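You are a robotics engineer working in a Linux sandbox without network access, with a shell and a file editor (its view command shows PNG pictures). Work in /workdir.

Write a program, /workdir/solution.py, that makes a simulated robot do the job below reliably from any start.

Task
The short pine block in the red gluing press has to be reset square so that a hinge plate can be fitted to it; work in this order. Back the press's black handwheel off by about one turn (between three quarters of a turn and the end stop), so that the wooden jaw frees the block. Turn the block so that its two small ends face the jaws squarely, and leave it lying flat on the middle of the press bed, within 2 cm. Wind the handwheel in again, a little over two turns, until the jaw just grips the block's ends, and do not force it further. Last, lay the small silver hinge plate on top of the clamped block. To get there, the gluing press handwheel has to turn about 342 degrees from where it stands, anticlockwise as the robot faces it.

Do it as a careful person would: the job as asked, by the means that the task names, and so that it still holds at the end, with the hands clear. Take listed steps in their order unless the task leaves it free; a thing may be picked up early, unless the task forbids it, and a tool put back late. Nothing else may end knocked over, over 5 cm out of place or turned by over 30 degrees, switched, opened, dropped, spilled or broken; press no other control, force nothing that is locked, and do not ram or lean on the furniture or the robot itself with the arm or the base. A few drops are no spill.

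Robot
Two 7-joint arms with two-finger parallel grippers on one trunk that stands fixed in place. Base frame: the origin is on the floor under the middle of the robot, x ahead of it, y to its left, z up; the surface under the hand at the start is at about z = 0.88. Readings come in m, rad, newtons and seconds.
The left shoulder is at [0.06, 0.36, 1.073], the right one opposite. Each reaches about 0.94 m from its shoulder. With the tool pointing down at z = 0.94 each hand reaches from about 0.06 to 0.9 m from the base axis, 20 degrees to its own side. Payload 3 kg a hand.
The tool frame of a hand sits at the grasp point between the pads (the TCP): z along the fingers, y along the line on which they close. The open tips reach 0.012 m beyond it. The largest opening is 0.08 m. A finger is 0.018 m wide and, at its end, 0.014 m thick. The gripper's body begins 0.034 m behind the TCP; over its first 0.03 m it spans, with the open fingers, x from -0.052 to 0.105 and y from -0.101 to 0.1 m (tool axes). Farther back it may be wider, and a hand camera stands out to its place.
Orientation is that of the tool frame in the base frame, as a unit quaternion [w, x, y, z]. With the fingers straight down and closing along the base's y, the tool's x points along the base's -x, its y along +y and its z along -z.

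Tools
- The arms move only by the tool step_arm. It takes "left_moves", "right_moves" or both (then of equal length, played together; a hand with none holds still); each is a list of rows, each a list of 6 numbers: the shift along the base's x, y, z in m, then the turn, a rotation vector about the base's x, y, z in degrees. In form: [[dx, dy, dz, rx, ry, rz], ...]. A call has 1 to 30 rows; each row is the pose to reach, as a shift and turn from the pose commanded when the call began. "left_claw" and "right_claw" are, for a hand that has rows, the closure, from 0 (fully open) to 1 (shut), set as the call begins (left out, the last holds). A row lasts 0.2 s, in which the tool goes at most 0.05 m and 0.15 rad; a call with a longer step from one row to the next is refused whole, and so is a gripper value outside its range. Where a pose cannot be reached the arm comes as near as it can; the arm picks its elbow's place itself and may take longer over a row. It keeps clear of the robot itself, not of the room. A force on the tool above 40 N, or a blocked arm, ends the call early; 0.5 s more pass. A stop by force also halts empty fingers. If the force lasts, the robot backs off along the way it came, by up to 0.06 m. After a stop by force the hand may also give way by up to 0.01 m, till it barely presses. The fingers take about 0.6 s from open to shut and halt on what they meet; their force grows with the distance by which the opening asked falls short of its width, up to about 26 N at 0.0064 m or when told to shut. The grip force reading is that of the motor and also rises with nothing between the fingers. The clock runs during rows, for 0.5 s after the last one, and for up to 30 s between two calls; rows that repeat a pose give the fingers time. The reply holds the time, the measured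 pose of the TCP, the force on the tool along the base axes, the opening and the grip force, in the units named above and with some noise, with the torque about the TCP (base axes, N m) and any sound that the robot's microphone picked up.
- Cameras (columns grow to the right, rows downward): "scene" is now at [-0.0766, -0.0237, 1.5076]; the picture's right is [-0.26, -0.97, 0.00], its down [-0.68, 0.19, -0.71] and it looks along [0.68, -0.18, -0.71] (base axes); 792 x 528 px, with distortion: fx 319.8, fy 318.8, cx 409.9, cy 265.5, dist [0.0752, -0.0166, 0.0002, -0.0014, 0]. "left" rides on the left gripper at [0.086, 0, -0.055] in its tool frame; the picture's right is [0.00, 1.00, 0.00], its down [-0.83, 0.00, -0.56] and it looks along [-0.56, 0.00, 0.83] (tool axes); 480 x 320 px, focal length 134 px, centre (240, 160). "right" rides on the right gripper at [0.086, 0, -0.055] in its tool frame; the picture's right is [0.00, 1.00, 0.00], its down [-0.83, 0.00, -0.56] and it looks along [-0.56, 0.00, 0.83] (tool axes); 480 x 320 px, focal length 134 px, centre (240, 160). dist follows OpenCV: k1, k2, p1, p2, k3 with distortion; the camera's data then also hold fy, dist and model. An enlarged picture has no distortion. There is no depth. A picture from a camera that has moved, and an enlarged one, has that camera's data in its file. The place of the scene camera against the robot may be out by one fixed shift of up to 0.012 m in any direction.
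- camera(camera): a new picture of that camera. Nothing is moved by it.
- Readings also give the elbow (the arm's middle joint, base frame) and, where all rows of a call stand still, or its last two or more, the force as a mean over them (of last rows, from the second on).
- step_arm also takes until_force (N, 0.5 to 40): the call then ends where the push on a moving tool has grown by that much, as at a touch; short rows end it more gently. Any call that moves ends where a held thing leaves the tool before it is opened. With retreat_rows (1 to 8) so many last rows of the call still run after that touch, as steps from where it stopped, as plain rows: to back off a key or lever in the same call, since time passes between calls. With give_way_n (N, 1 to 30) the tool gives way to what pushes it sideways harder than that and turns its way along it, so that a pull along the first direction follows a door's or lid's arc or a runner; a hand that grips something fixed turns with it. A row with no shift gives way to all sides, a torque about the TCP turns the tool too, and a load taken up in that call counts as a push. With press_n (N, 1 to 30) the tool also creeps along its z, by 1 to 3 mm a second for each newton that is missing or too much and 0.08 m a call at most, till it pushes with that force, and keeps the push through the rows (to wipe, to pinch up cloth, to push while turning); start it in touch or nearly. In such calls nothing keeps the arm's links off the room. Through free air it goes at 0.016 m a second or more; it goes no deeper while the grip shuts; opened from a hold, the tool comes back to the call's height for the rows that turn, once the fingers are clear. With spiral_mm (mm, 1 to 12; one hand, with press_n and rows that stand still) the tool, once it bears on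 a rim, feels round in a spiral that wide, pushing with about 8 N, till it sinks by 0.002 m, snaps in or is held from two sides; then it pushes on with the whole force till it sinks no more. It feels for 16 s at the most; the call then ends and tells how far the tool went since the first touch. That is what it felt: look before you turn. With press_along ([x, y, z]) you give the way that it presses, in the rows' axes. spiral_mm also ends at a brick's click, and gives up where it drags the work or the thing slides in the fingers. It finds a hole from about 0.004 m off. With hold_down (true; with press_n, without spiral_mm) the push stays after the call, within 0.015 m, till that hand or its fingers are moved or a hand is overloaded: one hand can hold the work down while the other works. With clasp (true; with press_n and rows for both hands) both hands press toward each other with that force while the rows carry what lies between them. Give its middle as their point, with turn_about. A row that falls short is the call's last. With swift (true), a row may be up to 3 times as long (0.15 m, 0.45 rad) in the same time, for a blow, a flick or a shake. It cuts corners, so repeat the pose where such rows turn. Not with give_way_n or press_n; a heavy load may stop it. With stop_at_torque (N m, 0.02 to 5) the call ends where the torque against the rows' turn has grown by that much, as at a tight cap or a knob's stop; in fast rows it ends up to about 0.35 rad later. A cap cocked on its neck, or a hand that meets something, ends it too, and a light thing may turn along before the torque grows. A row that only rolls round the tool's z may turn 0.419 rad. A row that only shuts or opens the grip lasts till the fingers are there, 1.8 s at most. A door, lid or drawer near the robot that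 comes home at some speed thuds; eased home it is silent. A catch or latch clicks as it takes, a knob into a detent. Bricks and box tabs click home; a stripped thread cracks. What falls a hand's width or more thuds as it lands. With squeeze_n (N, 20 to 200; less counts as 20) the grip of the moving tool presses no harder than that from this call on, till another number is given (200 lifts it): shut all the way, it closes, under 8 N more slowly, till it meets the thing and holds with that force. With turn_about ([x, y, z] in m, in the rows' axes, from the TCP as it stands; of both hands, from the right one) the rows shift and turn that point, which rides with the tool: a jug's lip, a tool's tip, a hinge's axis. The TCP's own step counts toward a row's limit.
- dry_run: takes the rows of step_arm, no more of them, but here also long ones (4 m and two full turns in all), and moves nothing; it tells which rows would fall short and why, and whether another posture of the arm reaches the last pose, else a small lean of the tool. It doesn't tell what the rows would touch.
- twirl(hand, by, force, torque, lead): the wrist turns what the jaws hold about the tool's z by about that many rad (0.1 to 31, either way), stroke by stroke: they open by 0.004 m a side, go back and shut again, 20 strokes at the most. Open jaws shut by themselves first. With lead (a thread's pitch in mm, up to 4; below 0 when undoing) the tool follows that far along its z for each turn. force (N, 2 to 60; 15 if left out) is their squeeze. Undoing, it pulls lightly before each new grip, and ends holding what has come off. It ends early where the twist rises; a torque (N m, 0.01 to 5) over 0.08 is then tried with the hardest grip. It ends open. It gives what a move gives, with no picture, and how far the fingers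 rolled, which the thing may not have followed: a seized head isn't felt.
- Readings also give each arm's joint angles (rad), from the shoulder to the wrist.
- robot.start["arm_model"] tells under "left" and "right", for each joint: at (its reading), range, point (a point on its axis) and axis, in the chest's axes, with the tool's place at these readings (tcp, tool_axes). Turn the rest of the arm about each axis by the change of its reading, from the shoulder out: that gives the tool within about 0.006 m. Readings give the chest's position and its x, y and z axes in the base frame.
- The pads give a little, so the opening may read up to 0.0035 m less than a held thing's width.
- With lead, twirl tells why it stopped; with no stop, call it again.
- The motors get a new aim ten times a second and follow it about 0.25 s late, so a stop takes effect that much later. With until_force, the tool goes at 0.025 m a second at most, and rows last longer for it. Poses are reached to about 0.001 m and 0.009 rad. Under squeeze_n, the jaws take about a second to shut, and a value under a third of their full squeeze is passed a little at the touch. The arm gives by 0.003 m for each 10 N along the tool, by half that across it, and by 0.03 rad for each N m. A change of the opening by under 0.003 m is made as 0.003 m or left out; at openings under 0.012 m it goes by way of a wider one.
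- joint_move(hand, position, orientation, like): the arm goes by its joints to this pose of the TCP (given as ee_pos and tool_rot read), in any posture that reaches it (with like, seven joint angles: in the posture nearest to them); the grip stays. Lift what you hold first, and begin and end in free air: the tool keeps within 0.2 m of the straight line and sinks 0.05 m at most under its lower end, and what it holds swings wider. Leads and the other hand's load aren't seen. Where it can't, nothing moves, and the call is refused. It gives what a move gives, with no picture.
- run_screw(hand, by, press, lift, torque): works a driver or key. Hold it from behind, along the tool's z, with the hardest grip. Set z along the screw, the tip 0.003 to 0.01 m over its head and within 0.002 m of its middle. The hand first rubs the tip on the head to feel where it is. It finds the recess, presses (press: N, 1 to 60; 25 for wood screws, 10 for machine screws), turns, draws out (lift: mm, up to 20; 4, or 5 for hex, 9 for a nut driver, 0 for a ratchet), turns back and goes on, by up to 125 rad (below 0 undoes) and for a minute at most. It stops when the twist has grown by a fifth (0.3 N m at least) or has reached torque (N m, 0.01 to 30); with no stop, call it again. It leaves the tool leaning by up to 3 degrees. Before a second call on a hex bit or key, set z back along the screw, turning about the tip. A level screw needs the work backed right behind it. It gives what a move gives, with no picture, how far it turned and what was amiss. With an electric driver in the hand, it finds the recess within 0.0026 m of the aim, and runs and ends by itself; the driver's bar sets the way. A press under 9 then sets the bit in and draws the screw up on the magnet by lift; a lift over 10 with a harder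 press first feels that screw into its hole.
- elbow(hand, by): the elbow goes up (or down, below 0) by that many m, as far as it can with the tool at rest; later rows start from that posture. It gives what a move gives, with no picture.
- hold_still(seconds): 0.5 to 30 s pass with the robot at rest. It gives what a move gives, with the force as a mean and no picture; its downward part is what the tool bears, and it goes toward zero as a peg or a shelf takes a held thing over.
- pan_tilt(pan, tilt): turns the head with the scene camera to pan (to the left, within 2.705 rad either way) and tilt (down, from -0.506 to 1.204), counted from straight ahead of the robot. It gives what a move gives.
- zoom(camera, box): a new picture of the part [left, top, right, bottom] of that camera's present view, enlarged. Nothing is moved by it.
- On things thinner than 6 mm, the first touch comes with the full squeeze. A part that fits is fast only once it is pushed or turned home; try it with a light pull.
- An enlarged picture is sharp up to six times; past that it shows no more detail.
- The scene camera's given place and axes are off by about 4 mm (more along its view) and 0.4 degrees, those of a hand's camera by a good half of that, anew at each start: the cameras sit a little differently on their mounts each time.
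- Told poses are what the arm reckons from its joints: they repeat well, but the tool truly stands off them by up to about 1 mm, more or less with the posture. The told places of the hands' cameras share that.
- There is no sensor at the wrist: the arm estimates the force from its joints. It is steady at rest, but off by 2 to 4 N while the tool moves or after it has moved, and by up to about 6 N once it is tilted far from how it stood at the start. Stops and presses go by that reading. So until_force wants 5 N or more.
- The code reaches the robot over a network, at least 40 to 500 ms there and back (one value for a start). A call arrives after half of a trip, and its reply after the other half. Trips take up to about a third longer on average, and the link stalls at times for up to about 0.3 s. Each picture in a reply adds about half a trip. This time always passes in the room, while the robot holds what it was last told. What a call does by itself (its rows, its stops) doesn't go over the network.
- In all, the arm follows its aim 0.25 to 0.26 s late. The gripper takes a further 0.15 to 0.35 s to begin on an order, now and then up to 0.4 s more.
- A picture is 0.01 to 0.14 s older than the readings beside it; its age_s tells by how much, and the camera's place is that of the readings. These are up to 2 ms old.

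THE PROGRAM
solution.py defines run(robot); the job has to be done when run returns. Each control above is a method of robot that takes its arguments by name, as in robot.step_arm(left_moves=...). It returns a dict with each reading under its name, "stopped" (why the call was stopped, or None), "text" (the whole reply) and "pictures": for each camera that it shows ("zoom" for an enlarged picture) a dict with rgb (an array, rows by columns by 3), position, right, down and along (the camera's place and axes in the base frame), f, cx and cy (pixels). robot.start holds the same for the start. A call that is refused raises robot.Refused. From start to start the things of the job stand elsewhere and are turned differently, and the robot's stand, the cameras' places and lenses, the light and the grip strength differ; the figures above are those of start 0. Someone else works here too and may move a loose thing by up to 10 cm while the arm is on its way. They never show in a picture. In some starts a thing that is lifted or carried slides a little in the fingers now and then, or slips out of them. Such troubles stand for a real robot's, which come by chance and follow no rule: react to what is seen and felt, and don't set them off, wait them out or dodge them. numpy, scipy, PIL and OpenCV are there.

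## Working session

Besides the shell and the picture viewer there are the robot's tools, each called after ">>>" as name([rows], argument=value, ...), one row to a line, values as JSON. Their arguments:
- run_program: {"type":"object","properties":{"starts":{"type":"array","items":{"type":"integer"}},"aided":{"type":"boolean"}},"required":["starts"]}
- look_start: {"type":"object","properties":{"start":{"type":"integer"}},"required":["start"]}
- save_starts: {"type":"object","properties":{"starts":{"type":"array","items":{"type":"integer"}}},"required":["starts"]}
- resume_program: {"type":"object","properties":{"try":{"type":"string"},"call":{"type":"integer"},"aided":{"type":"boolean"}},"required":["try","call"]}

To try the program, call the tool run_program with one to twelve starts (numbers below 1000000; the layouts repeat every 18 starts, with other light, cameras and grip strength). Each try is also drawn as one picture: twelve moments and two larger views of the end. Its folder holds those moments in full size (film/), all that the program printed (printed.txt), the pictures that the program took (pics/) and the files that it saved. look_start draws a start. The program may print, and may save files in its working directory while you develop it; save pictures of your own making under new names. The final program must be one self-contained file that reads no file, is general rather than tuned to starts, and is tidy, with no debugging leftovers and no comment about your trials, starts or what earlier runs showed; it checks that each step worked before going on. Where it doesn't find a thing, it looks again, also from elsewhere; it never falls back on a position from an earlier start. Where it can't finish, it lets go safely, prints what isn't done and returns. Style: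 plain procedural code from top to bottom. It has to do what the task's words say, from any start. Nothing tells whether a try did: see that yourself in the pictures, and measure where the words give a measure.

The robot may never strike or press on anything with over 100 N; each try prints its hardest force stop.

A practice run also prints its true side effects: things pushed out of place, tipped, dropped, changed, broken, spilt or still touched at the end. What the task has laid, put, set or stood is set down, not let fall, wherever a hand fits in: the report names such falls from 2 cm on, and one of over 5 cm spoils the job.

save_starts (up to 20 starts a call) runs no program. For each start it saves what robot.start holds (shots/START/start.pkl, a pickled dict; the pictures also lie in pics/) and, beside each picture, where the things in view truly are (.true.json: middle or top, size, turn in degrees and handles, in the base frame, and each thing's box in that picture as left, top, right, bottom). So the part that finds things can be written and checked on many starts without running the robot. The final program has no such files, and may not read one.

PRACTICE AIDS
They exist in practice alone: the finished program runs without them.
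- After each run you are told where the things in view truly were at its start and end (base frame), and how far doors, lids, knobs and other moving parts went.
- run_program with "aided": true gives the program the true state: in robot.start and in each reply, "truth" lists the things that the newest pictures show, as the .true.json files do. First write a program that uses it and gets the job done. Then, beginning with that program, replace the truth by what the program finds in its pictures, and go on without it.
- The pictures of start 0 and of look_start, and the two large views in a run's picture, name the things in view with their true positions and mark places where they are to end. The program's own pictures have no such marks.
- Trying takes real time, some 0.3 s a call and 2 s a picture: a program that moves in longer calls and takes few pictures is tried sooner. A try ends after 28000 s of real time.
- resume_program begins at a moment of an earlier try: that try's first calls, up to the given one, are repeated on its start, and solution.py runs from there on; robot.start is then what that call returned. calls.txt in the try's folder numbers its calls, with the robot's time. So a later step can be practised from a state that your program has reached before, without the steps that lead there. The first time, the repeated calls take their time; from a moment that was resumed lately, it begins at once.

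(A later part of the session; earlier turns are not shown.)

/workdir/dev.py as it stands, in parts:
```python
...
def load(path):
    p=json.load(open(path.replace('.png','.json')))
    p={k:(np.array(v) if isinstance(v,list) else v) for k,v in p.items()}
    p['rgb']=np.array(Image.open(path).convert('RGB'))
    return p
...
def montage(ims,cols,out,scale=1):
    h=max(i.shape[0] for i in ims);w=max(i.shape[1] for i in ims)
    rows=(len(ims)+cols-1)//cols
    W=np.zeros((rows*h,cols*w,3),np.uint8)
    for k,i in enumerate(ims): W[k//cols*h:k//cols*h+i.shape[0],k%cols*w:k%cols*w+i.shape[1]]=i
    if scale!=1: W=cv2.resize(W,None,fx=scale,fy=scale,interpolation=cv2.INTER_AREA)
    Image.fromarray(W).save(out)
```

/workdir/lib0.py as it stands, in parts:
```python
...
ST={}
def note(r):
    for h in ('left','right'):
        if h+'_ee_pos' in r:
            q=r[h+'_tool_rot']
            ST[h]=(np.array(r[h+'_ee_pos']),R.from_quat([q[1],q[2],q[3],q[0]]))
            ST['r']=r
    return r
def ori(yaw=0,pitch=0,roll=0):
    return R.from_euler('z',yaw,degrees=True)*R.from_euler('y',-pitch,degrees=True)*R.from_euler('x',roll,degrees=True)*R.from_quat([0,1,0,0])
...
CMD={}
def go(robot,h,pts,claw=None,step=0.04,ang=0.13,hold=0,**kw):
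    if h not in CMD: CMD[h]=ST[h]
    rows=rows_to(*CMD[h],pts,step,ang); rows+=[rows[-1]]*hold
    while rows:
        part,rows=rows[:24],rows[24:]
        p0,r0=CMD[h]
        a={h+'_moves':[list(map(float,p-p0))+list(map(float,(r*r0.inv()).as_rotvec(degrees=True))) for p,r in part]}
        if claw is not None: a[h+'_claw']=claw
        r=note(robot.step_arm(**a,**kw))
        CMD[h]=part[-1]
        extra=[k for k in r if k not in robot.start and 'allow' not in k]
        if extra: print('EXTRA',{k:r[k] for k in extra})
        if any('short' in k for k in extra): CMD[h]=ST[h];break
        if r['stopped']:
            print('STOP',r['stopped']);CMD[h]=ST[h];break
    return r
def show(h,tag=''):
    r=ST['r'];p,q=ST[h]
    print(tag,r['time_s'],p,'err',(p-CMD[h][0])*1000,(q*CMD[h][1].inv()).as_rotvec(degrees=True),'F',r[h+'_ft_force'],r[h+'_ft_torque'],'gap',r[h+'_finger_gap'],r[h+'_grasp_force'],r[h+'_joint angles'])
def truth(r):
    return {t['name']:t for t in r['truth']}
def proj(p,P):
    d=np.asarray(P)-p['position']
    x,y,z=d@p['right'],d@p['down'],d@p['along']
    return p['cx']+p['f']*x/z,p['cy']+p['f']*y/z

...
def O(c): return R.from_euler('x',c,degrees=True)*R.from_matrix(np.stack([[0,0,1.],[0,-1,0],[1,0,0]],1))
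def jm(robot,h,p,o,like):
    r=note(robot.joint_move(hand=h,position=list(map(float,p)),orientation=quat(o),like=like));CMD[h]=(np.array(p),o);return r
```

>>> run_program(starts=[13,15], aided=true)

```text
start 13: the program ran to its end; ended at 14 s after 17 calls; force stops 0; side effects: none; picture: runs/006_start13/film.png
truly, at the start (base frame, m): gluing press handwheel middle [0.228, -0.107, 0.952], turned to 432.0 degrees (shut 0.0, open 1080.0); pine offcut middle [0.518, -0.055, 0.916], turned 26.0 degrees; gluing press bed top [0.513, -0.1, 0.9], turned -90.0 degrees; hinge plate middle [0.631, 0.099, 0.885], turned -128.0 degrees; compressor switch middle [0.698, 0.05, 1.08], turned to -7.0 degrees (shut -7.0, open 7.0); compressor regulator middle [0.69, 0.005, 1.13], turned to -0.0 degrees (shut 0.0, open 180.0); back right screw middle [0.54, 0.239, 0.967], turned to 1800.0 degrees (shut 0.0, open 1800.0); compressor drain valve middle [0.665, 0.153, 0.935], turned to -0.0 degrees (shut 0.0, open 90.0); compressor relief pull middle [0.662, -0.07, 1.01], slid to -0.0 (shut 0.0, open 0.008); thick packers drawer middle [0.795, 0.033, 1.226], slid to -0.0 (shut 0.0, open 0.13); brown plugs drawer middle [0.795, 0.169, 1.307], slid to 0.0 (shut 0.0, open 0.13); compressor fan middle [0.775, -0.096, 1.12], turned to 0.0 degrees (shut 0.0, open 360.0); coach screws drawer middle [0.795, 0.033, 1.307], slid to 0.0 (shut 0.0, open 0.13); carpenter pencil middle [0.78, 0.099, 0.884], turned 70.0 degrees; cork sanding block middle [0.372, 0.15, 0.896], turned 8.0 degrees; gluing press jaw middle [0.453, -0.1, 0.922], slid to 0.012 (shut 0.0, open 0.03)
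truly, at the end (base frame, m): gluing press handwheel middle [0.228, -0.107, 0.952], turned to 432.0 degrees (shut 0.0, open 1080.0); pine offcut middle [0.518, -0.055, 0.916], turned 26.0 degrees; gluing press bed top [0.513, -0.1, 0.9], turned -90.0 degrees; hinge plate middle [0.631, 0.099, 0.885], turned -128.0 degrees; glue pot switch middle [0.546, -0.518, 0.906], turned to -7.0 degrees (shut -7.0, open 7.0); gluing press jaw middle [0.453, -0.1, 0.922], slid to 0.012 (shut 0.0, open 0.03); glue brush middle [0.358, -0.562, 0.887], turned 80.0 degrees; cork sanding block middle [0.372, 0.15, 0.896], turned 8.0 degrees; air clamp ram middle [0.4, -0.79, 0.968], slid to -0.0 (shut 0.0, open 0.045); glue pot cord middle [0.805, -0.331, 0.916]; glue pot plug middle [0.863, -0.27, 1.059], turned -90.0 degrees
truly, parts that move: gluing press handwheel turns from 0 (shut) to 1080 (open) degrees: 432 at the start, 432 to 432 on the way, 432 at the end; compressor switch turns from -7 (shut) to 7 (open) degrees: -7 at the start, -7 to -7 on the way, -7 at the end; compressor regulator turns from 0 (shut) to 180 (open) degrees: -0 at the start, -0 to -0 on the way, -0 at the end; back right screw turns from 0 (shut) to 1800 (open) degrees: 1800 at the start, 1800 to 1800 on the way, 1800 at the end; compressor drain valve turns from 0 (shut) to 90 (open) degrees: -0 at the start, -0 to -0 on the way, -0 at the end; compressor relief pull slides from 0 (shut) to 8 (open) mm: -0 at the start, -0 to -0 on the way, -0 at the end; thick packers drawer slides from 0 (shut) to 130 (open) mm: -0 at the start, -0 to -0 on the way, -0 at the end; brown plugs drawer slides from 0 (shut) to 130 (open) mm: 0 at the start, 0 to 0 on the way, 0 at the end
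 2.7 [ 0.4802 -0.4499  1.1703] err [0.2 0.1 0.3] [-0.1146  0.     -0.1146] F [-0.6, -0.6, 0.1] [0.19, 0.17, 0.01] gap 0.08 0.1 [-1.133, -0.592, 0.738, 2.222, 0.389, 1.395, -0.555]
 10.8 [ 0.14   -0.0999  0.9957] err [0.  0.1 0.7] [-0.1621  0.      0.    ] F [-0.3, 0.5, 1.8] [0.26, 0.18, 0.0] gap 0.0324 0.0 [1.41, 0.3, 0.475, 2.318, -1.384, 1.836, -0.506]
out ccw every row is in reach
out cw every row is in reach
in ccw every row is in reach
in cw every row is in reach
reset60 every row is in reach
reset240 every row is in reach
out ccw left hand would fall short: row 10 (row 10: the arm would meet the robot's body; short by 0.003 m and 0.07 rad; another posture of the arm reaches the last pose)
out cw every row is in reach
in ccw every row is in reach
in cw left hand would fall short: row 10 (row 10: the arm would meet the robot's body; short by 0.003 m and 0.07 rad; another posture of the arm reaches the last pose)
reset60 every row is in reach
reset240 every row is in reach
 10.8 [ 0.4801 -0.4498  1.1704] err [0.1 0.2 0.4] [-0.1146  0.     -0.1146] F [-0.2, -0.3, 0.5] [0.2, 0.01, -0.12] gap 0.08 0.1 [-1.131, -0.592, 0.737, 2.224, 0.389, 1.393, -0.555]

start 15: the program ran to its end; ended at 12 s after 17 calls; force stops 0; side effects: none; picture: runs/006_start15/film.png
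truly, at the start (base frame, m): gluing press handwheel middle [0.278, -0.157, 0.952], turned to 432.0 degrees (shut 0.0, open 1080.0); pine offcut middle [0.568, -0.105, 0.916], turned 26.0 degrees; gluing press bed top [0.563, -0.15, 0.9], turned -90.0 degrees; hinge plate middle [0.651, -0.025, 0.885], turned 18.0 degrees; compressor switch middle [0.748, 0.0, 1.08], turned to -7.0 degrees (shut -7.0, open 7.0); compressor regulator middle [0.74, -0.045, 1.13], turned to -0.0 degrees (shut 0.0, open 180.0); back right screw middle [0.59, 0.189, 0.967], turned to 1800.0 degrees (shut 0.0, open 1800.0); compressor relief pull middle [0.712, -0.12, 1.01], slid to -0.0 (shut 0.0, open 0.008); front right screw middle [0.47, 0.189, 0.982], turned to 0.0 degrees (shut 0.0, open 1800.0); compressor drain valve middle [0.715, 0.103, 0.935], turned to -0.0 degrees (shut 0.0, open 90.0); front right screw thread middle [0.47, 0.189, 0.962], slid to 0.0 (shut 0.0, open 0.015); gluing press jaw middle [0.503, -0.15, 0.922], slid to 0.012 (shut 0.0, open 0.03); cork sanding block middle [0.39, 0.024, 0.896], turned 8.0 degrees; glue pot switch middle [0.596, -0.568, 0.906], turned to -7.0 degrees (shut -7.0, open 7.0); glue brush middle [0.408, -0.612, 0.887], turned 80.0 degrees; carpenter pencil middle [0.83, 0.049, 0.884], turned 70.0 degrees
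truly, at the end (base frame, m): gluing press handwheel middle [0.278, -0.157, 0.952], turned to 432.0 degrees (shut 0.0, open 1080.0); pine offcut middle [0.568, -0.105, 0.916], turned 26.0 degrees; gluing press bed top [0.563, -0.15, 0.9], turned -90.0 degrees; hinge plate middle [0.651, -0.025, 0.885], turned 18.0 degrees; cork sanding block middle [0.39, 0.024, 0.896], turned 8.0 degrees; glue pot switch middle [0.596, -0.568, 0.906], turned to -7.0 degrees (shut -7.0, open 7.0); gluing press jaw middle [0.503, -0.15, 0.922], slid to 0.012 (shut 0.0, open 0.03); glue brush middle [0.408, -0.612, 0.887], turned 80.0 degrees; compressor relief pull middle [0.712, -0.12, 1.01], slid to -0.0 (shut 0.0, open 0.008); front right screw middle [0.47, 0.189, 0.982], turned to 0.0 degrees (shut 0.0, open 1800.0); air clamp ram middle [0.45, -0.84, 0.968], slid to -0.0 (shut 0.0, open 0.045); front right screw thread middle [0.47, 0.189, 0.962], slid to 0.0 (shut 0.0, open 0.015)
truly, parts that move: gluing press handwheel turns from 0 (shut) to 1080 (open) degrees: 432 at the start, 432 to 432 on the way, 432 at the end; compressor switch turns from -7 (shut) to 7 (open) degrees: -7 at the start, -7 to -7 on the way, -7 at the end; compressor regulator turns from 0 (shut) to 180 (open) degrees: -0 at the start, -0 to -0 on the way, -0 at the end; back right screw turns from 0 (shut) to 1800 (open) degrees: 1800 at the start, 1800 to 1800 on the way, 1800 at the end; compressor relief pull slides from 0 (shut) to 8 (open) mm: -0 at the start, -0 to -0 on the way, -0 at the end; front right screw turns from 0 (shut) to 1800 (open) degrees: 0 at the start, 0 to 0 on the way, 0 at the end; compressor drain valve turns from 0 (shut) to 90 (open) degrees: -0 at the start, -0 to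 -0 on the way, -0 at the end; front right screw thread slides from 0 (shut) to 15 (open) mm: 0 at the start, 0 to 0 on the way, 0 at the end
 2.3 [ 0.4801 -0.45    1.1706] err [0.1 0.  0.6] [ 0.1146 -0.3438  0.2292] F [-0.8, -1.5, -0.1] [0.18, -0.09, -0.01] gap 0.0801 0.0 [-1.127, -0.593, 0.731, 2.225, 0.393, 1.391, -0.562]
 9.3 [ 0.1901 -0.1497  0.9947] err [ 0.1  0.3 -0.3] [0.     0.     0.1621] F [0.1, -1.1, 0.5] [0.17, 0.08, 0.37] gap 0.0319 0.1 [1.33, 0.382, 0.433, 2.199, -1.518, 1.791, -0.574]
out ccw every row is in reach
out cw left hand would fall short: row 5, 6, 7, 8, 9, 10, 11, 12, 13, 14 (row 5: the arm would meet the other arm; short by 0.003 m and 0.07 rad; another posture of the arm reaches the last pose)
in ccw every row is in reach
in cw every row is in reach
reset60 left hand would fall short: row 5, 6, 7, 8, 9, 10, 11 (row 5: the arm would meet the other arm; short by 0.0 m and 0.209 rad; another posture of the arm reaches the last pose)
reset240 every row is in reach
out ccw every row is in reach
out cw left hand would fall short: row 5, 6, 7, 8, 9, 10, 11, 12, 13, 14 (row 5: the arm would meet the other arm; short by 0.006 m and 0.122 rad; another posture of the arm reaches the last pose)
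in ccw every row is in reach
in cw every row is in reach
reset60 left hand would fall short: row 4, 5, 6, 7, 8, 9, 10, 11, 17, 18, 19, 20, 21, 22, 23, 24, 25, 26 (row 4: the arm would meet the other arm; short by 0.0 m and 0.105 rad; another posture of the arm reaches the last pose)
reset240 every row is in reach
 9.3 [ 0.48   -0.4503  1.1703] err [ 0.  -0.3  0.3] [ 0.     -0.3438  0.2292] F [0.3, -0.2, -1.0] [0.03, -0.11, -0.12] gap 0.0801 0.0 [-1.124, -0.593, 0.731, 2.227, 0.393, 1.389, -0.562]
```

```bash
cd /workdir; cat lib0.py > solution.py; cat >> solution.py <<'EOF'
def run(robot):
    note(robot.start)
    T=truth(robot.start)
    pv=np.array(T['gluing press handwheel']['pivot'])
    def H(a,x=-0.058): 
        a=np.radians(a); return pv+[x,-0.045*np.sin(a),0.045*np.cos(a)]
    def park(): jm(robot,'right',[0.42,-0.6,1.25],ori(0,0),[-1.7,-0.1,1.1,2.0,0,1.3,-0.5]);show('right')
    def st(tag,r,a):
        F=np.array(r['left_ft_force']);t=np.array([0,-np.cos(np.radians(a)),-np.sin(np.radians(a))])
        e=(ST['left'][0]-CMD['left'][0])*1000
        T=truth(r)
        print(tag,a,'Ft %.1f lag %.1f'%(F@t,e@t),'F',F,'Tx',r['left_ft_torque'][0],T.get('gluing press handwheel',{}).get('now'),r['time_s'])
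    def arc(a0,a1,off,**kw):
        n=int(np.ceil(abs(a1-a0)/7.0))
        r=go(robot,'left',[(H(a),O(a-off)) for a in np.linspace(a0,a1,n+1)[1:]],hold=2,**kw);st('arc',r,a1);return r
    def reset(a,c0,c1):
        go(robot,'left',[(H(a),O(c0))],claw=0.4,hold=2)
        go(robot,'left',[(H(a),O(c)) for c in np.linspace(c0,c1,4)[1:]],ang=0.4)
        go(robot,'left',[(H(a),O(c1))],claw=0.66,hold=2)
    park()
    robot.pan_tilt(pan=-0.15,tilt=0.85)
    go(robot,'left',[([0.35,0.15,1.2],ori(0,0))])
    jm(robot,'left',pv+[-0.1,0.06,0.16],O(0),[1.0,0.4,0.6,2.4,-1.6,1.7,-0.4])
    go(robot,'left',[(H(72,-0.1),O(-108))],claw=0.4);show('left')
    robot.camera(camera='left')
    go(robot,'left',[(H(72),O(-108))]);show('left')
    go(robot,'left',[(H(72),O(-108))],claw=0.66,hold=2)
    robot.camera(camera='left')
    arc(72,50,180);reset(50,-130,50)
    for a in (50,-10,-70): arc(a,a-60,0)
    reset(-130,-130,50)
    for a in (230,170,110): arc(a,a-60,180)
    robot.camera(camera='left')
    # block
    go(robot,'left',[(H(50),O(-130))],claw=0.4,hold=2)
    go(robot,'left',[(H(50,-0.1),O(-130)),(H(50,-0.1)+[0,0.15,0],O(-130))])
    b=np.array(T['pine offcut']['centre']);bed=np.array(T['gluing press bed']['top'])
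    jm(robot,'right',[b[0]-0.02,b[1],1.08],ori(26,0),[0.1,0,0.3,2.1,0,1.05,0]);show('right')
    robot.camera(camera='right')
    go(robot,'right',[([b[0],b[1],1.0],ori(26,0))],claw=0.15)
    go(robot,'right',[([b[0],b[1],0.926],ori(26,0))],until_force=8);show('right')
    go(robot,'right',[CMD['right']],claw=1,hold=3);show('right')
    robot.camera(camera='right')
    go(robot,'right',[([b[0]-0.003,b[1],0.930],ori(26,0)),([b[0],bed[1],0.930],ori(0,0)),([b[0]+0.003,bed[1],0.930],ori(0,0))],step=0.01);show('right')
    go(robot,'right',[([b[0]+0.003,bed[1],0.9255],ori(0,0))]);show('right')
    go(robot,'right',[CMD['right']],claw=0.15,hold=3)
    go(robot,'right',[([b[0]+0.003,bed[1],1.05],ori(0,0))]);show('right')
    r=robot.camera(camera='right');print(truth(r)['pine offcut'])
    park()
    go(robot,'left',[(H(50,-0.1),O(-130)),(H(50),O(-130))])
    go(robot,'left',[(H(50),O(-130))],claw=0.66,hold=2)
    for k in range(2):
        arc(50,170,180);arc(170,290,180);reset(290,110,-70)
        arc(-70,50 if k==0 else 20,0)
        if k==0: reset(50,50,-130)
    robot.camera(camera='scene')
    for a in range(20,120,5):
        r=arc(a,a+5,0)
        if np.linalg.norm(r['left_ft_force'])>25: break
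    r=robot.camera(camera='scene');print(truth(r)['pine offcut'])
    go(robot,'left',[CMD['left']],claw=0.4,hold=2)
    r=robot.camera(camera='scene');st('free',note(robot.hold_still(seconds=1)),a)
EOF
```

```text
(no output)
```

>>> run_program(starts=[0], aided=true)

```text
start 0: the program ran to its end; ended at 165 s after 79 calls; force stops 0; side effects: none; picture: runs/007_start0/film.png
truly, at the start (base frame, m): gluing press handwheel middle [0.278, -0.107, 0.952], turned to 432.0 degrees (shut 0.0, open 1080.0); pine offcut middle [0.568, -0.055, 0.916], turned 26.0 degrees; gluing press bed top [0.563, -0.1, 0.9], turned -90.0 degrees; hinge plate middle [0.56, 0.034, 0.885], turned -105.0 degrees; compressor gauge needle middle [0.732, 0.149, 1.131], turned to -0.0 degrees (shut 0.0, open 270.0); compressor switch middle [0.748, 0.05, 1.08], turned to -7.0 degrees (shut -7.0, open 7.0); compressor regulator middle [0.74, 0.005, 1.13], turned to -0.0 degrees (shut 0.0, open 180.0); back right screw middle [0.59, 0.239, 0.967], turned to 1800.0 degrees (shut 0.0, open 1800.0); compressor drain valve middle [0.715, 0.153, 0.935], turned to -0.0 degrees (shut 0.0, open 90.0); compressor relief pull middle [0.712, -0.07, 1.01], slid to -0.0 (shut 0.0, open 0.008); thick packers drawer middle [0.845, 0.033, 1.226], slid to -0.0 (shut 0.0, open 0.13); glue pot switch middle [0.596, -0.518, 0.906], turned to -7.0 degrees (shut -7.0, open 7.0); coach screws drawer middle [0.845, 0.033, 1.307], slid to 0.0 (shut 0.0, open 0.13); compressor fan middle [0.825, -0.096, 1.12], turned to 0.0 degrees (shut 0.0, open 360.0); cork sanding block middle [0.507, 0.15, 0.896], turned 8.0 degrees; steel knobs drawer middle [0.845, 0.305, 1.226], slid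 to 0.0 (shut 0.0, open 0.13)
truly, at the end (base frame, m): gluing press handwheel middle [0.278, -0.107, 0.948], turned to 828.7 degrees (shut 0.0, open 1080.0); pine offcut middle [0.573, -0.1, 0.916], turned 0.0 degrees; gluing press bed top [0.563, -0.1, 0.9], turned -90.0 degrees; hinge plate middle [0.56, 0.034, 0.885], turned -105.0 degrees; gluing press jaw middle [0.514, -0.1, 0.922], slid to 0.023 (shut 0.0, open 0.03); air clamp ram middle [0.45, -0.79, 0.968], slid to -0.0 (shut 0.0, open 0.045); glue brush middle [0.408, -0.562, 0.887], turned 80.0 degrees; glue pot switch middle [0.596, -0.518, 0.906], turned to -7.0 degrees (shut -7.0, open 7.0); cork sanding block middle [0.507, 0.15, 0.896], turned 8.0 degrees; air clamp valve middle [0.447, -0.885, 0.943], turned to 0.0 degrees (shut 0.0, open 90.0)
truly, parts that move: gluing press handwheel turns from 0 (shut) to 1080 (open) degrees: 432 at the start, 54 to 828.7 on the way, 828.7 at the end; compressor gauge needle turns from 0 (shut) to 270 (open) degrees: -0 at the start, -0 to -0 on the way, -0 at the end; compressor switch turns from -7 (shut) to 7 (open) degrees: -7 at the start, -7 to -7 on the way, -7 at the end; compressor regulator turns from 0 (shut) to 180 (open) degrees: -0 at the start, -0 to -0 on the way, -0 at the end; back right screw turns from 0 (shut) to 1800 (open) degrees: 1800 at the start, 1800 to 1800 on the way, 1800 at the end; compressor drain valve turns from 0 (shut) to 90 (open) degrees: -0 at the start, -0 to -0 on the way, -0 at the end; compressor relief pull slides from 0 (shut) to 8 (open) mm: -0 at the start, -0 to -0 on the way, -0 at the end; thick packers drawer slides from 0 (shut) to 130 (open) mm: -0 at the start, -0 to -0 on the way, -0 at the end
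 force': [0.4, 0.86, 1.2]}
arc 50 Ft -7.2 lag -2.7 F [-2.2  1.8  7.9] Tx 0.24 762.5 141.0
EXTRA {'left_mean force': [-2.65, 2.27, 7.35], 'right_mean force': [0.45, 0.87, 1.62]}
arc 55 Ft -7.4 lag -2.8 F [-3.1  2.6  7.2] Tx 0.32 767.0 142.4
EXTRA {'left_mean force': [-3.07, 2.41, 8.11], 'right_mean force': [0.2, 0.72, 1.44]}
arc 60 Ft -8.3 lag -3.3 F [-3.2  2.3  8.3] Tx 0.24 771.4 143.7
EXTRA {'left_mean force': [-3.45, 1.11, 9.55], 'right_mean force': [0.06, 0.75, 1.7]}
arc 65 Ft -9.9 lag -3.5 F [-3.5  0.8 10.6] Tx 0.21 776.3 145.1
EXTRA {'left_mean force': [-3.08, -0.43, 9.37], 'right_mean force': [0.09, 0.77, 1.72]}
arc 70 Ft -8.7 lag -3.4 F [-3.  -0.9  9.6] Tx 0.34 781.6 146.4
EXTRA {'left_mean force': [-3.1, -0.42, 9.78], 'right_mean force': [0.1, 0.74, 1.7]}
arc 75 Ft -9.5 lag -3.6 F [-3.1 -0.5 10. ] Tx 0.34 785.9 147.8
EXTRA {'left_mean force': [-4.41, 0.16, 8.57], 'right_mean force': [0.42, 1.07, 1.8]}
arc 80 Ft -8.2 lag -4.0 F [-4.6  0.7  8.2] Tx 0.23 790.5 149.2
EXTRA {'left_mean force': [-3.48, -0.94, 10.53], 'right_mean force': [0.51, 1.1, 1.77]}
arc 85 Ft -10.6 lag -4.6 F [-3.6 -1.5 10.8] Tx 0.25 794.5 150.5
EXTRA {'left_mean force': [-3.37, -2.61, 12.23], 'right_mean force': [0.43, 0.8, 1.9]}
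arc 90 Ft -12.4 lag -4.6 F [-3.3 -2.6 12.4] Tx 0.21 799.5 151.8
EXTRA {'left_mean force': [-3.12, -2.13, 10.26], 'right_mean force': [0.34, 0.65, 1.79]}
arc 95 Ft -10.5 lag -4.3 F [-3.2 -2.4 10.3] Tx 0.12 805.1 153.2
EXTRA {'left_mean force': [-2.04, -4.98, 11.3], 'right_mean force': [0.29, 0.59, 1.74]}
arc 100 Ft -12.0 lag -4.7 F [-2.  -5.  11.3] Tx 0.24 809.4 154.5
EXTRA {'left_mean force': [-1.98, -6.39, 10.2], 'right_mean force': [0.3, 0.56, 1.71]}
arc 105 Ft -11.4 lag -5.4 F [-2.2 -6.6 10. ] Tx 0.14 813.5 155.9
EXTRA {'left_mean force': [-1.68, -7.86, 10.79], 'right_mean force': [0.3, 0.55, 1.74]}
arc 110 Ft -12.6 lag -5.3 F [-1.7 -8.  10.5] Tx 0.13 818.6 157.2
EXTRA {'left_mean force': [-1.28, -7.88, 11.29], 'right_mean force': [-0.1, 1.13, 1.71]}
arc 115 Ft -13.5 lag -5.3 F [-1.3 -7.6 11.3] Tx 0.23 823.3 158.6
EXTRA {'left_mean force': [-1.77, -9.17, 9.65], 'right_mean force': [-0.34, 1.29, 1.7]}
arc 120 Ft -13.1 lag -5.4 F [ -1.2 -10.2   9.2] Tx 0.2 828.6 159.9
{'name': 'pine offcut', 'centre': [0.573, -0.1, 0.916], 'size': [0.09, 0.044, 0.032], 'yaw': 0.0, 'tilt': 0, 'foot_top_z': [0.9, 0.932]}
EXTRA {'left_mean force': [-2.62, -3.73, 3.31], 'right_mean force': [-0.35, 1.28, 1.67]}
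free 115 Ft -4.3 lag -5.1 F [-2.4 -3.5  3.1] Tx 0.17 828.7 164.7
```

```bash
cd /workdir; sed -i "s/and 'allow' not in k\]/and 'allow' not in k and 'mean' not in k]/" lib0.py; grep -v 'mean force' runs/007_start0/printed.txt | cut -c1-190 | head -40; python3 -c "
from dev import *
fs=sorted(glob.glob(f'runs/007_start0/pics/*.png'))[3:]
print(fs)
montage([cv2.resize(load(f)['rgb'],(600,400)) for f in fs],3,'v/z.png')"
```

```text
 3.1 [ 0.4199 -0.5995  1.2496] err [-0.1  0.5 -0.4] [-0.1146 -0.2292  0.2292] F [-0.4, 2.6, 0.3] [-0.37, -0.16, 0.06] gap 0.0801 0.1 [-1.541, -0.564, 0.702, 2.007, 0.353, 1.58, -0.92]
 14.9 [ 0.18   -0.1421  0.9636] err [-0.      0.6975 -0.3058] [-0.2371 -0.3098 -0.1249] F [-3.9, -2.5, 3.6] [0.13, 0.58, 0.36] gap 0.048 0.0 [1.407, 0.44, 0.374, 2.199, -1.497, 1.796, 1.382]
 16.4 [ 0.2228 -0.1428  0.964 ] err [ 0.8    -0.0025  0.0942] [-0.124  -0.1608  0.0835] F [-3.8, -2.1, 2.5] [0.1, 0.58, 0.27] gap 0.048 0.1 [1.351, 0.422, 0.333, 2.22, -1.562, 1.733, 1.372]
arc 50 Ft 7.1 lag 1.2 F [-3.1 -4.3 -5.6] Tx 0.31 415.5 20.5
arc -10 Ft 9.6 lag 1.7 F [-2.1 -9.6  0.8] Tx 0.2 356.5 30.7
arc -70 Ft 10.5 lag 3.3 F [-3.2 -5.2  9.3] Tx 0.28 298.9 33.7
arc -130 Ft 7.3 lag 2.1 F [-3.2  3.3  6.8] Tx 0.14 237.1 36.6
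arc 170 Ft 4.5 lag 2.5 F [-4.9  5.1  3.1] Tx 0.27 177.8 46.4
arc 110 Ft 7.3 lag 2.3 F [-4.5 -2.1 -8.5] Tx 0.15 117.7 49.4
arc 50 Ft 8.0 lag 0.7 F [-2.8 -6.9 -4.7] Tx 0.21 55.1 52.3
 60.9 [ 0.548  -0.0548  1.0804] err [0.  0.2 0.4] [ 0.      0.     -0.1224] F [2.0, -0.3, 2.2] [-0.09, 0.02, 0.08] gap 0.0801 0.0 [0.176, 0.082, 0.393, 1.95, -0.035, 1.115, 0.131]
EXTRA {'stopped in row 2 (right hand)': "the force on the tool changed by as much as was asked; the commanded pose now lies on the row's line, as far along as the tool got"}
STOP stopped in row 2 (right hand): the force on the tool changed by as much as was asked; the commanded pose now lies on the row's line, as far along as the tool got
 66.7 [ 0.5679 -0.0552  0.9299] err [0. 0. 0.] [0. 0. 0.] F [-1.7, 1.7, 4.4] [-0.27, -0.36, 0.03] gap 0.0681 0.1 [0.206, 0.325, 0.349, 2.046, -0.159, 0.792, 0.197]
 68.6 [ 0.5679 -0.0555  0.9298] err [ 0.  -0.3 -0.1] [-0.086  -0.1375 -0.1116] F [-1.1, 0.8, 2.9] [-0.13, -0.22, 0.09] gap 0.0435 25.7 [0.206, 0.325, 0.347, 2.046, -0.161, 0.794, 0.201]
 71.1 [ 0.571  -0.1003  0.93  ] err [ 0.  -0.3  0. ] [ 0.4584 -0.1146  0.2292] F [-1.4, 2.4, -0.1] [-0.37, -0.18, 0.18] gap 0.0435 25.7 [0.199, 0.265, 0.276, 2.124, -0.096, 0.759, 0.531]
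 72.0 [ 0.5713 -0.0996  0.9299] err [0.3 0.4 4.4] [ 0.2292 -0.1146  0.2292] F [-3.7, 1.8, 7.3] [-0.52, -0.22, 0.13] gap 0.0435 26.2 [0.202, 0.269, 0.274, 2.119, -0.101, 0.763, 0.538]
 75.9 [ 0.5707 -0.0998  1.0497] err [-0.3  0.2 -0.3] [ 0.1146 -0.1146  0.2292] F [0.1, 2.6, -0.7] [-0.32, -0.09, 0.05] gap 0.0675 0.1 [0.19, 0.098, 0.288, 2.007, -0.031, 1.038, 0.489]
{'name': 'pine offcut', 'centre': [0.571, -0.1, 0.916], 'size': [0.09, 0.044, 0.032], 'yaw': 0.0, 'tilt': 0, 'foot_top_z': [0.9, 0.932]}
 80.0 [ 0.42   -0.5999  1.25  ] err [0.  0.1 0. ] [ 0.1146 -0.2292  0.2292] F [0.3, 3.3, 0.1] [-0.29, -0.09, 0.13] gap 0.0675 0.1 [-1.543, -0.56, 0.703, 2.002, 0.353, 1.583, -0.918]
arc 170 Ft -12.3 lag -2.4 F [ -1.6 -12.    2.9] Tx 0.23 162.5 88.4
arc 290 Ft -3.7 lag -1.0 F [-3.4 -1.1 -4.3] Tx 0.26 284.5 93.2
arc 50 Ft -8.9 lag -2.7 F [-3.2  3.8  8.4] Tx 0.33 401.7 105.4
arc 170 Ft -12.8 lag -2.7 F [ -0.1 -13.1  -0.6] Tx 0.45 521.5 116.6
arc 290 Ft -6.2 lag -1.5 F [-3.   0.4 -6.4] Tx 0.05 643.6 121.4
arc 20 Ft -5.2 lag -2.6 F [-4.3  4.5  2.9] Tx 0.17 732.5 132.5
arc 25 Ft -5.7 lag -2.4 F [-4.1  3.3  6.3] Tx 0.31 737.4 134.2
arc 30 Ft -5.8 lag -2.6 F [-4.3  3.7  5.2] Tx 0.16 742.3 135.7
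arc 35 Ft -6.2 lag -2.3 F [-3.2  3.9  5.2] Tx 0.26 747.8 137.0
arc 40 Ft -6.9 lag -2.9 F [-3.8  3.8  6.2] Tx 0.16 751.7 138.4
arc 45 Ft -7.1 lag -2.8 F [-3.4  4.   6. ] Tx 0.17 757.2 139.7
arc 50 Ft -7.2 lag -2.7 F [-2.2  1.8  7.9] Tx 0.24 762.5 141.0
arc 55 Ft -7.4 lag -2.8 F [-3.1  2.6  7.2] Tx 0.32 767.0 142.4
arc 60 Ft -8.3 lag -3.3 F [-3.2  2.3  8.3] Tx 0.24 771.4 143.7
arc 65 Ft -9.9 lag -3.5 F [-3.5  0.8 10.6] Tx 0.21 776.3 145.1
arc 70 Ft -8.7 lag -3.4 F [-3.  -0.9  9.6] Tx 0.34 781.6 146.4
arc 75 Ft -9.5 lag -3.6 F [-3.1 -0.5 10. ] Tx 0.34 785.9 147.8
arc 80 Ft -8.2 lag -4.0 F [-4.6  0.7  8.2] Tx 0.23 790.5 149.2
arc 85 Ft -10.6 lag -4.6 F [-3.6 -1.5 10.8] Tx 0.25 794.5 150.5
arc 90 Ft -12.4 lag -4.6 F [-3.3 -2.6 12.4] Tx 0.21 799.5 151.8
['runs/007_start0/pics/008_left.png', 'runs/007_start0/pics/011_left.png', 'runs/007_start0/pics/031_left.png', 'runs/007_start0/pics/036_right.png', 'runs/007_start0/pics/041_right.png', 'runs/007_start0/pics/047_right.png', 'runs/007_start0/pics/073_scene.png', 'runs/007_start0/pics/097_scene.png', 'runs/007_start0/pics/099_scene.png']
```

View /workdir/v/z.png

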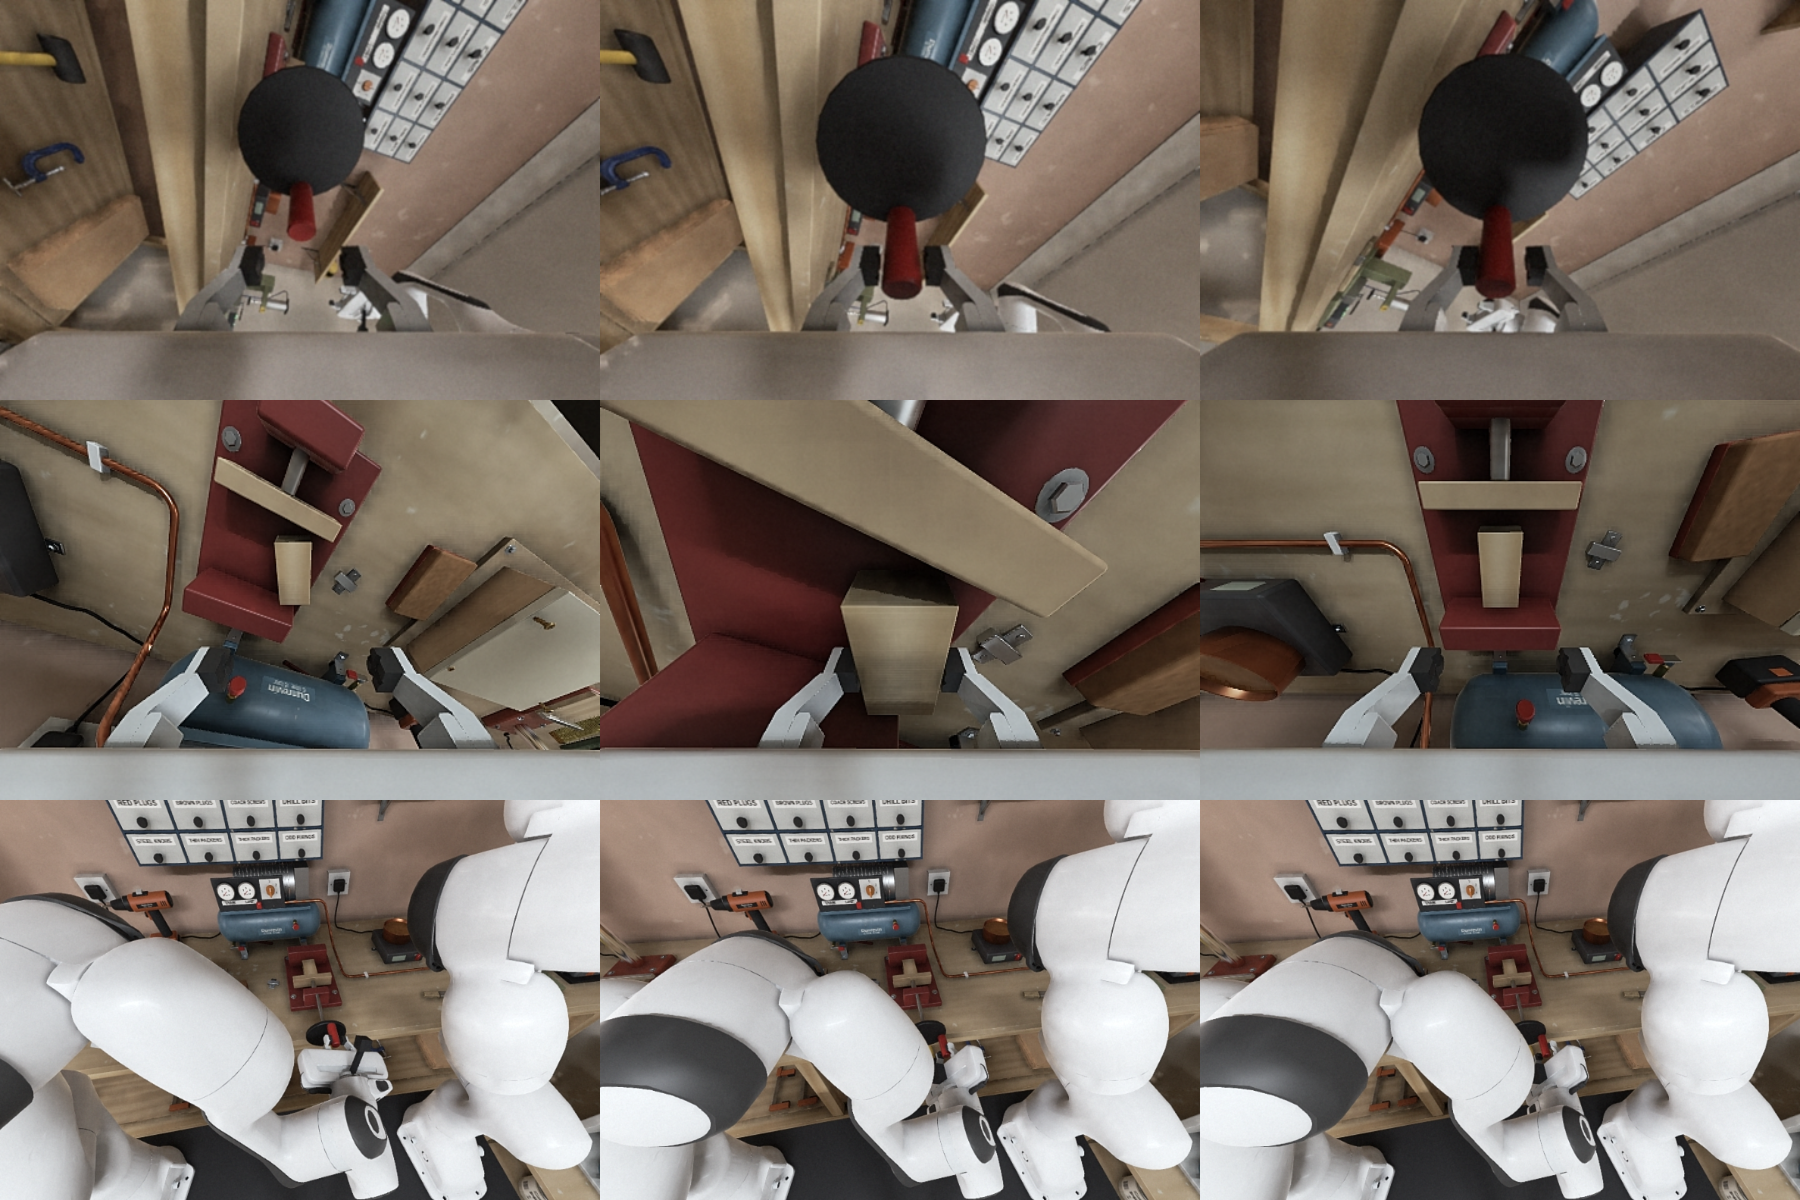

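```bash
cd /workdir; tail -28 runs/007_start0/calls.txt | head -8; cat lib0.py > solution.py; cat >> solution.py <<'EOF'
def run(robot):
    note(robot.start)
    pv=np.array([0.28,-0.1,0.95])
    def H(a,x=-0.058): 
        a=np.radians(a); return pv+[x,-0.045*np.sin(a),0.045*np.cos(a)]
    def st(tag,r,a):
        F=np.array(r['left_mean force']);t=np.array([0,-np.cos(np.radians(a)),-np.sin(np.radians(a))])
        e=(ST['left'][0]-CMD['left'][0])*1000
        T=truth(robot.zoom(camera='right',box=[210,50,270,190])) if tag=='z' else truth(r)
        print(a,'Ft %.1f lag %.1f'%(F@t,e@t),'F',F,'Tx',r['left_ft_torque'][0],T.get('gluing press handwheel',{}).get('now'),T.get('gluing press jaw',{}).get('now'),T.get('pine offcut',{}).get('centre'))
    def arc(a0,a1,off,tag='',**kw):
        n=int(np.ceil(abs(a1-a0)/7.0))
        r=go(robot,'left',[(H(a),O(a-off)) for a in np.linspace(a0,a1,n+1)[1:]],hold=2,**kw);st(tag,r,a1);return r
    def reset(a,c0,c1):
        go(robot,'left',[(H(a),O(c0))],claw=0.4,hold=2)
        CMD['left']=ST['left']
        go(robot,'left',[(H(a),O(c)) for c in np.linspace(c0,c1,4)[1:]],ang=0.4)
        st('',go(robot,'left',[(H(a),O(c1))],claw=0.66,hold=2),a)
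    note(robot.hold_still(seconds=0.5))
    CMD['left']=ST['left']
    go(robot,'right',[([0.6,-0.1,1.08],ori(0,-10))]);show('right')
    arc(20,50,0)
    reset(50,50,-130)
    arc(50,90,180)
    for a in range(90,220,6):
        r=arc(a,a+6,180,'z' if a%12==6 else '')
        if np.linalg.norm(r['left_mean force'])>30: break
    st('z',go(robot,'left',[CMD['left']],claw=0.4,hold=4),a+6)
    robot.camera(camera='scene')
EOF
```

```text
52 127.0 s step_arm
53 128.8 s step_arm
54 132.5 s step_arm
55 132.7 s camera
56 134.2 s step_arm
57 135.7 s step_arm
58 137.0 s step_arm
59 138.4 s step_arm
```

>>> resume_program(try="007_start0", call=54, aided=true)

```text
start 0: the program ran to its end; ended at 186 s after 42 calls; force stops 0; side effects: none; picture: runs/008_start0/film.png
truly, at the start (base frame, m): gluing press handwheel middle [0.278, -0.107, 0.952], turned to 432.0 degrees (shut 0.0, open 1080.0); pine offcut middle [0.568, -0.055, 0.916], turned 26.0 degrees; gluing press bed top [0.563, -0.1, 0.9], turned -90.0 degrees; hinge plate middle [0.56, 0.034, 0.885], turned -105.0 degrees; compressor gauge needle middle [0.732, 0.149, 1.131], turned to -0.0 degrees (shut 0.0, open 270.0); compressor switch middle [0.748, 0.05, 1.08], turned to -7.0 degrees (shut -7.0, open 7.0); compressor regulator middle [0.74, 0.005, 1.13], turned to -0.0 degrees (shut 0.0, open 180.0); back right screw middle [0.59, 0.239, 0.967], turned to 1800.0 degrees (shut 0.0, open 1800.0); compressor drain valve middle [0.715, 0.153, 0.935], turned to -0.0 degrees (shut 0.0, open 90.0); compressor relief pull middle [0.712, -0.07, 1.01], slid to -0.0 (shut 0.0, open 0.008); thick packers drawer middle [0.845, 0.033, 1.226], slid to -0.0 (shut 0.0, open 0.13); glue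 pot switch middle [0.596, -0.518, 0.906], turned to -7.0 degrees (shut -7.0, open 7.0); coach screws drawer middle [0.845, 0.033, 1.307], slid to 0.0 (shut 0.0, open 0.13); compressor fan middle [0.825, -0.096, 1.12], turned to 0.0 degrees (shut 0.0, open 360.0); cork sanding block middle [0.507, 0.15, 0.896], turned 8.0 degrees; steel knobs drawer middle [0.845, 0.305, 1.226], slid to 0.0 (shut 0.0, open 0.13)
truly, at the end (base frame, m): gluing press handwheel middle [0.278, -0.098, 0.943], turned to 914.5 degrees (shut 0.0, open 1080.0); pine offcut middle [0.575, -0.1, 0.916], turned 0.0 degrees; gluing press bed top [0.563, -0.1, 0.9], turned -90.0 degrees; hinge plate middle [0.56, 0.034, 0.885], turned -105.0 degrees; compressor relief pull middle [0.712, -0.07, 1.01], slid to -0.0 (shut 0.0, open 0.008); gluing press jaw middle [0.516, -0.1, 0.922], slid to 0.0254 (shut 0.0, open 0.03); compressor regulator middle [0.74, 0.005, 1.13], turned to -0.0 degrees (shut 0.0, open 180.0); compressor switch middle [0.748, 0.05, 1.08], turned to -7.0 degrees (shut -7.0, open 7.0); compressor fan middle [0.825, -0.096, 1.12], turned to 0.0 degrees (shut 0.0, open 360.0); compressor gauge needle middle [0.732, 0.149, 1.131], turned to -0.0 degrees (shut 0.0, open 270.0); thick packers drawer middle [0.845, 0.033, 1.226], slid to -0.0 (shut 0.0, open 0.13); compressor drain valve middle [0.715, 0.153, 0.935], turned to -0.0 degrees (shut 0.0, open 90.0); cork sanding block middle [0.507, 0.15, 0.896], turned 8.0 degrees; drill bits drawer middle [0.845, -0.103, 1.307], slid to -0.0 (shut 0.0, open 0.13); glue pot plug middle [0.913, -0.27, 1.059], turned -90.0 degrees; back right screw middle [0.59, 0.239, 0.967], turned to 1800.0 degrees (shut 0.0, open 1800.0)
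truly, parts that move: gluing press handwheel turns from 0 (shut) to 1080 (open) degrees: 432 at the start, 54 to 914.5 on the way, 914.5 at the end; compressor gauge needle turns from 0 (shut) to 270 (open) degrees: -0 at the start, -0 to -0 on the way, -0 at the end; compressor switch turns from -7 (shut) to 7 (open) degrees: -7 at the start, -7 to -7 on the way, -7 at the end; compressor regulator turns from 0 (shut) to 180 (open) degrees: -0 at the start, -0 to -0 on the way, -0 at the end; back right screw turns from 0 (shut) to 1800 (open) degrees: 1800 at the start, 1800 to 1800 on the way, 1800 at the end; compressor drain valve turns from 0 (shut) to 90 (open) degrees: -0 at the start, -0 to -0 on the way, -0 at the end; compressor relief pull slides from 0 (shut) to 8 (open) mm: -0 at the start, -0 to -0 on the way, -0 at the end; thick packers drawer slides from 0 (shut) to 130 (open) mm: -0 at the start, -0 to -0 on the way, -0 at the end
 138.0 [ 0.5999 -0.101   1.0806] err [-0.1 -1.   0.6] [-0.02    0.3266 -0.2283] F [-1.0, 1.8, 0.1] [-0.22, -0.18, 0.14] gap 0.0675 0.1 [-1.646, -0.822, 1.653, 1.632, 0.813, 1.649, -0.061]
50 Ft -7.6 lag -0.6 F [-3.01  1.1   8.94] Tx 0.27 765.1 0.0213 [0.571, -0.1, 0.916]
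50 Ft -3.1 lag 2.3 F [-2.75 -1.39  5.26] Tx 0.32 769.0 0.0214 [0.571, -0.1, 0.916]
90 Ft -9.4 lag 1.7 F [-3.88  0.44  9.42] Tx 0.07 808.0 0.0224 [0.572, -0.1, 0.916]
96 Ft -8.3 lag 2.6 F [-2.88 -2.32  8.07] Tx 0.22 815.3 0.0226 [0.573, -0.1, 0.916]
102 Ft -10.4 lag 2.4 F [-2.47 -2.48 10.07] Tx 0.14 821.0 0.0228 [0.573, -0.1, 0.916]
108 Ft -10.4 lag 1.6 F [-1.97 -2.82  9.97] Tx 0.19 825.8 0.0229 [0.573, -0.1, 0.916]
114 Ft -10.2 lag 1.6 F [-2.12 -3.99  9.4 ] Tx 0.23 832.0 0.0231 [0.573, -0.1, 0.916]
120 Ft -9.5 lag 1.7 F [-2.77 -4.44  8.37] Tx 0.13 837.9 0.0233 [0.573, -0.1, 0.916]
126 Ft -11.4 lag 0.4 F [-2.07 -6.15  9.61] Tx 0.22 842.5 0.0234 [0.573, -0.1, 0.916]
132 Ft -11.3 lag -0.5 F [-1.9  -5.37 10.38] Tx 0.19 847.3 0.0235 [0.574, -0.1, 0.916]
138 Ft -10.5 lag -0.2 F [-2.96 -5.92  9.16] Tx 0.14 853.8 0.0237 [0.574, -0.1, 0.916]
144 Ft -11.3 lag -0.4 F [-3.06 -7.19  9.33] Tx 0.23 859.4 0.0239 [0.574, -0.1, 0.916]
150 Ft -11.3 lag -0.8 F [-1.93 -7.71  9.31] Tx 0.29 864.9 0.024 [0.574, -0.1, 0.916]
156 Ft -11.6 lag -1.2 F [-2.2  -8.85  8.67] Tx 0.24 870.2 0.0242 [0.574, -0.1, 0.916]
162 Ft -9.4 lag -1.7 F [-2.6  -7.4   7.71] Tx 0.12 875.8 0.0243 [0.574, -0.1, 0.916]
168 Ft -10.5 lag -2.7 F [-2.01 -9.26  6.91] Tx 0.02 880.7 0.0245 [0.574, -0.1, 0.916]
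174 Ft -11.1 lag -1.8 F [ -1.8  -10.53   6.02] Tx 0.04 887.4 0.0246 [0.575, -0.1, 0.916]
180 Ft -10.8 lag -2.6 F [ -2.05 -10.79   5.13] Tx 0.13 892.3 0.0248 [0.575, -0.1, 0.916]
186 Ft -10.6 lag -3.7 F [ -1.21 -11.06   4.22] Tx 0.2 897.1 0.0249 [0.575, -0.1, 0.916]
192 Ft -11.5 lag -3.2 F [ -1.75 -12.42   3.05] Tx 0.33 903.3 0.0251 [0.575, -0.1, 0.916]
198 Ft -11.9 lag -4.2 F [ -2.85 -12.96   1.34] Tx 0.33 907.9 0.0252 [0.575, -0.1, 0.916]
204 Ft -15.6 lag -5.5 F [ -0.25 -16.28  -1.75] Tx 0.38 911.9 0.0253 [0.575, -0.1, 0.916]
210 Ft -20.5 lag -8.0 F [ -0.17 -22.18  -2.63] Tx 0.28 913.4 0.0254 [0.575, -0.1, 0.916]
216 Ft -30.5 lag -10.4 F [  0.45 -33.16  -6.31] Tx 0.31 914.5 0.0254 [0.575, -0.1, 0.916]
216 Ft -0.6 lag -13.2 F [-3.06 -2.3   2.16] Tx 0.33 914.5 0.0254 [0.575, -0.1, 0.916]
```

```bash
cd /workdir
cat lib0.py > solution.py; cat >> solution.py <<'EOF'
def run(robot):
    note(robot.start)
    out={}
    robot.pan_tilt(pan=-0.05,tilt=0.75)
    go(robot,'left',[([0.45,0.4,1.2],ori(0,0))])
    base=ori(0,-40)
    for k,roll in enumerate((0,-90,-180)):
        o=base*R.from_euler('z',roll,degrees=True)
        go(robot,'right',[([0.30,-0.03,1.12],o)],claw=0.5)
        p=robot.camera(camera='scene')['pictures']['scene']
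        u,v=proj(p,ST['right'][0]-0.05*o.as_matrix()[:,2])
        z=robot.zoom(camera='scene',box=[int(u-105),int(v-70),int(u+105),int(v+70)])['pictures']['zoom']
        out[k]=(z,ST['right'])
    go(robot,'right',[([0.4,-0.3,1.2],ori(90,0)),([0.45,-0.45,1.2],ori(0,0))])
    go(robot,'left',[([0.58,0.05,1.08],ori(0,25))],claw=0);robot.camera(camera='left');robot.zoom(camera='left',box=[90,40,390,240])
    go(robot,'left',[([0.62,0.15,1.08],ori(0,15))]);robot.camera(camera='left');robot.zoom(camera='left',box=[90,40,390,240])
    go(robot,'left',[([0.58,0.3,1.12],ori(-50,15))]);robot.camera(camera='left');robot.zoom(camera='left',box=[150,40,450,240])
    go(robot,'left',[([0.45,0.4,1.2],ori(0,0))])
    go(robot,'right',[([0.66,-0.22,1.06],ori(70,15))],claw=0);robot.camera(camera='right');robot.zoom(camera='right',box=[90,40,390,240])
    go(robot,'right',[([0.56,-0.22,1.0],ori(90,15))]);robot.camera(camera='right');robot.zoom(camera='right',box=[90,40,390,240])
    pickle.dump(out,open('hand.pkl','wb'))
EOF
```

```text
(no output)
```

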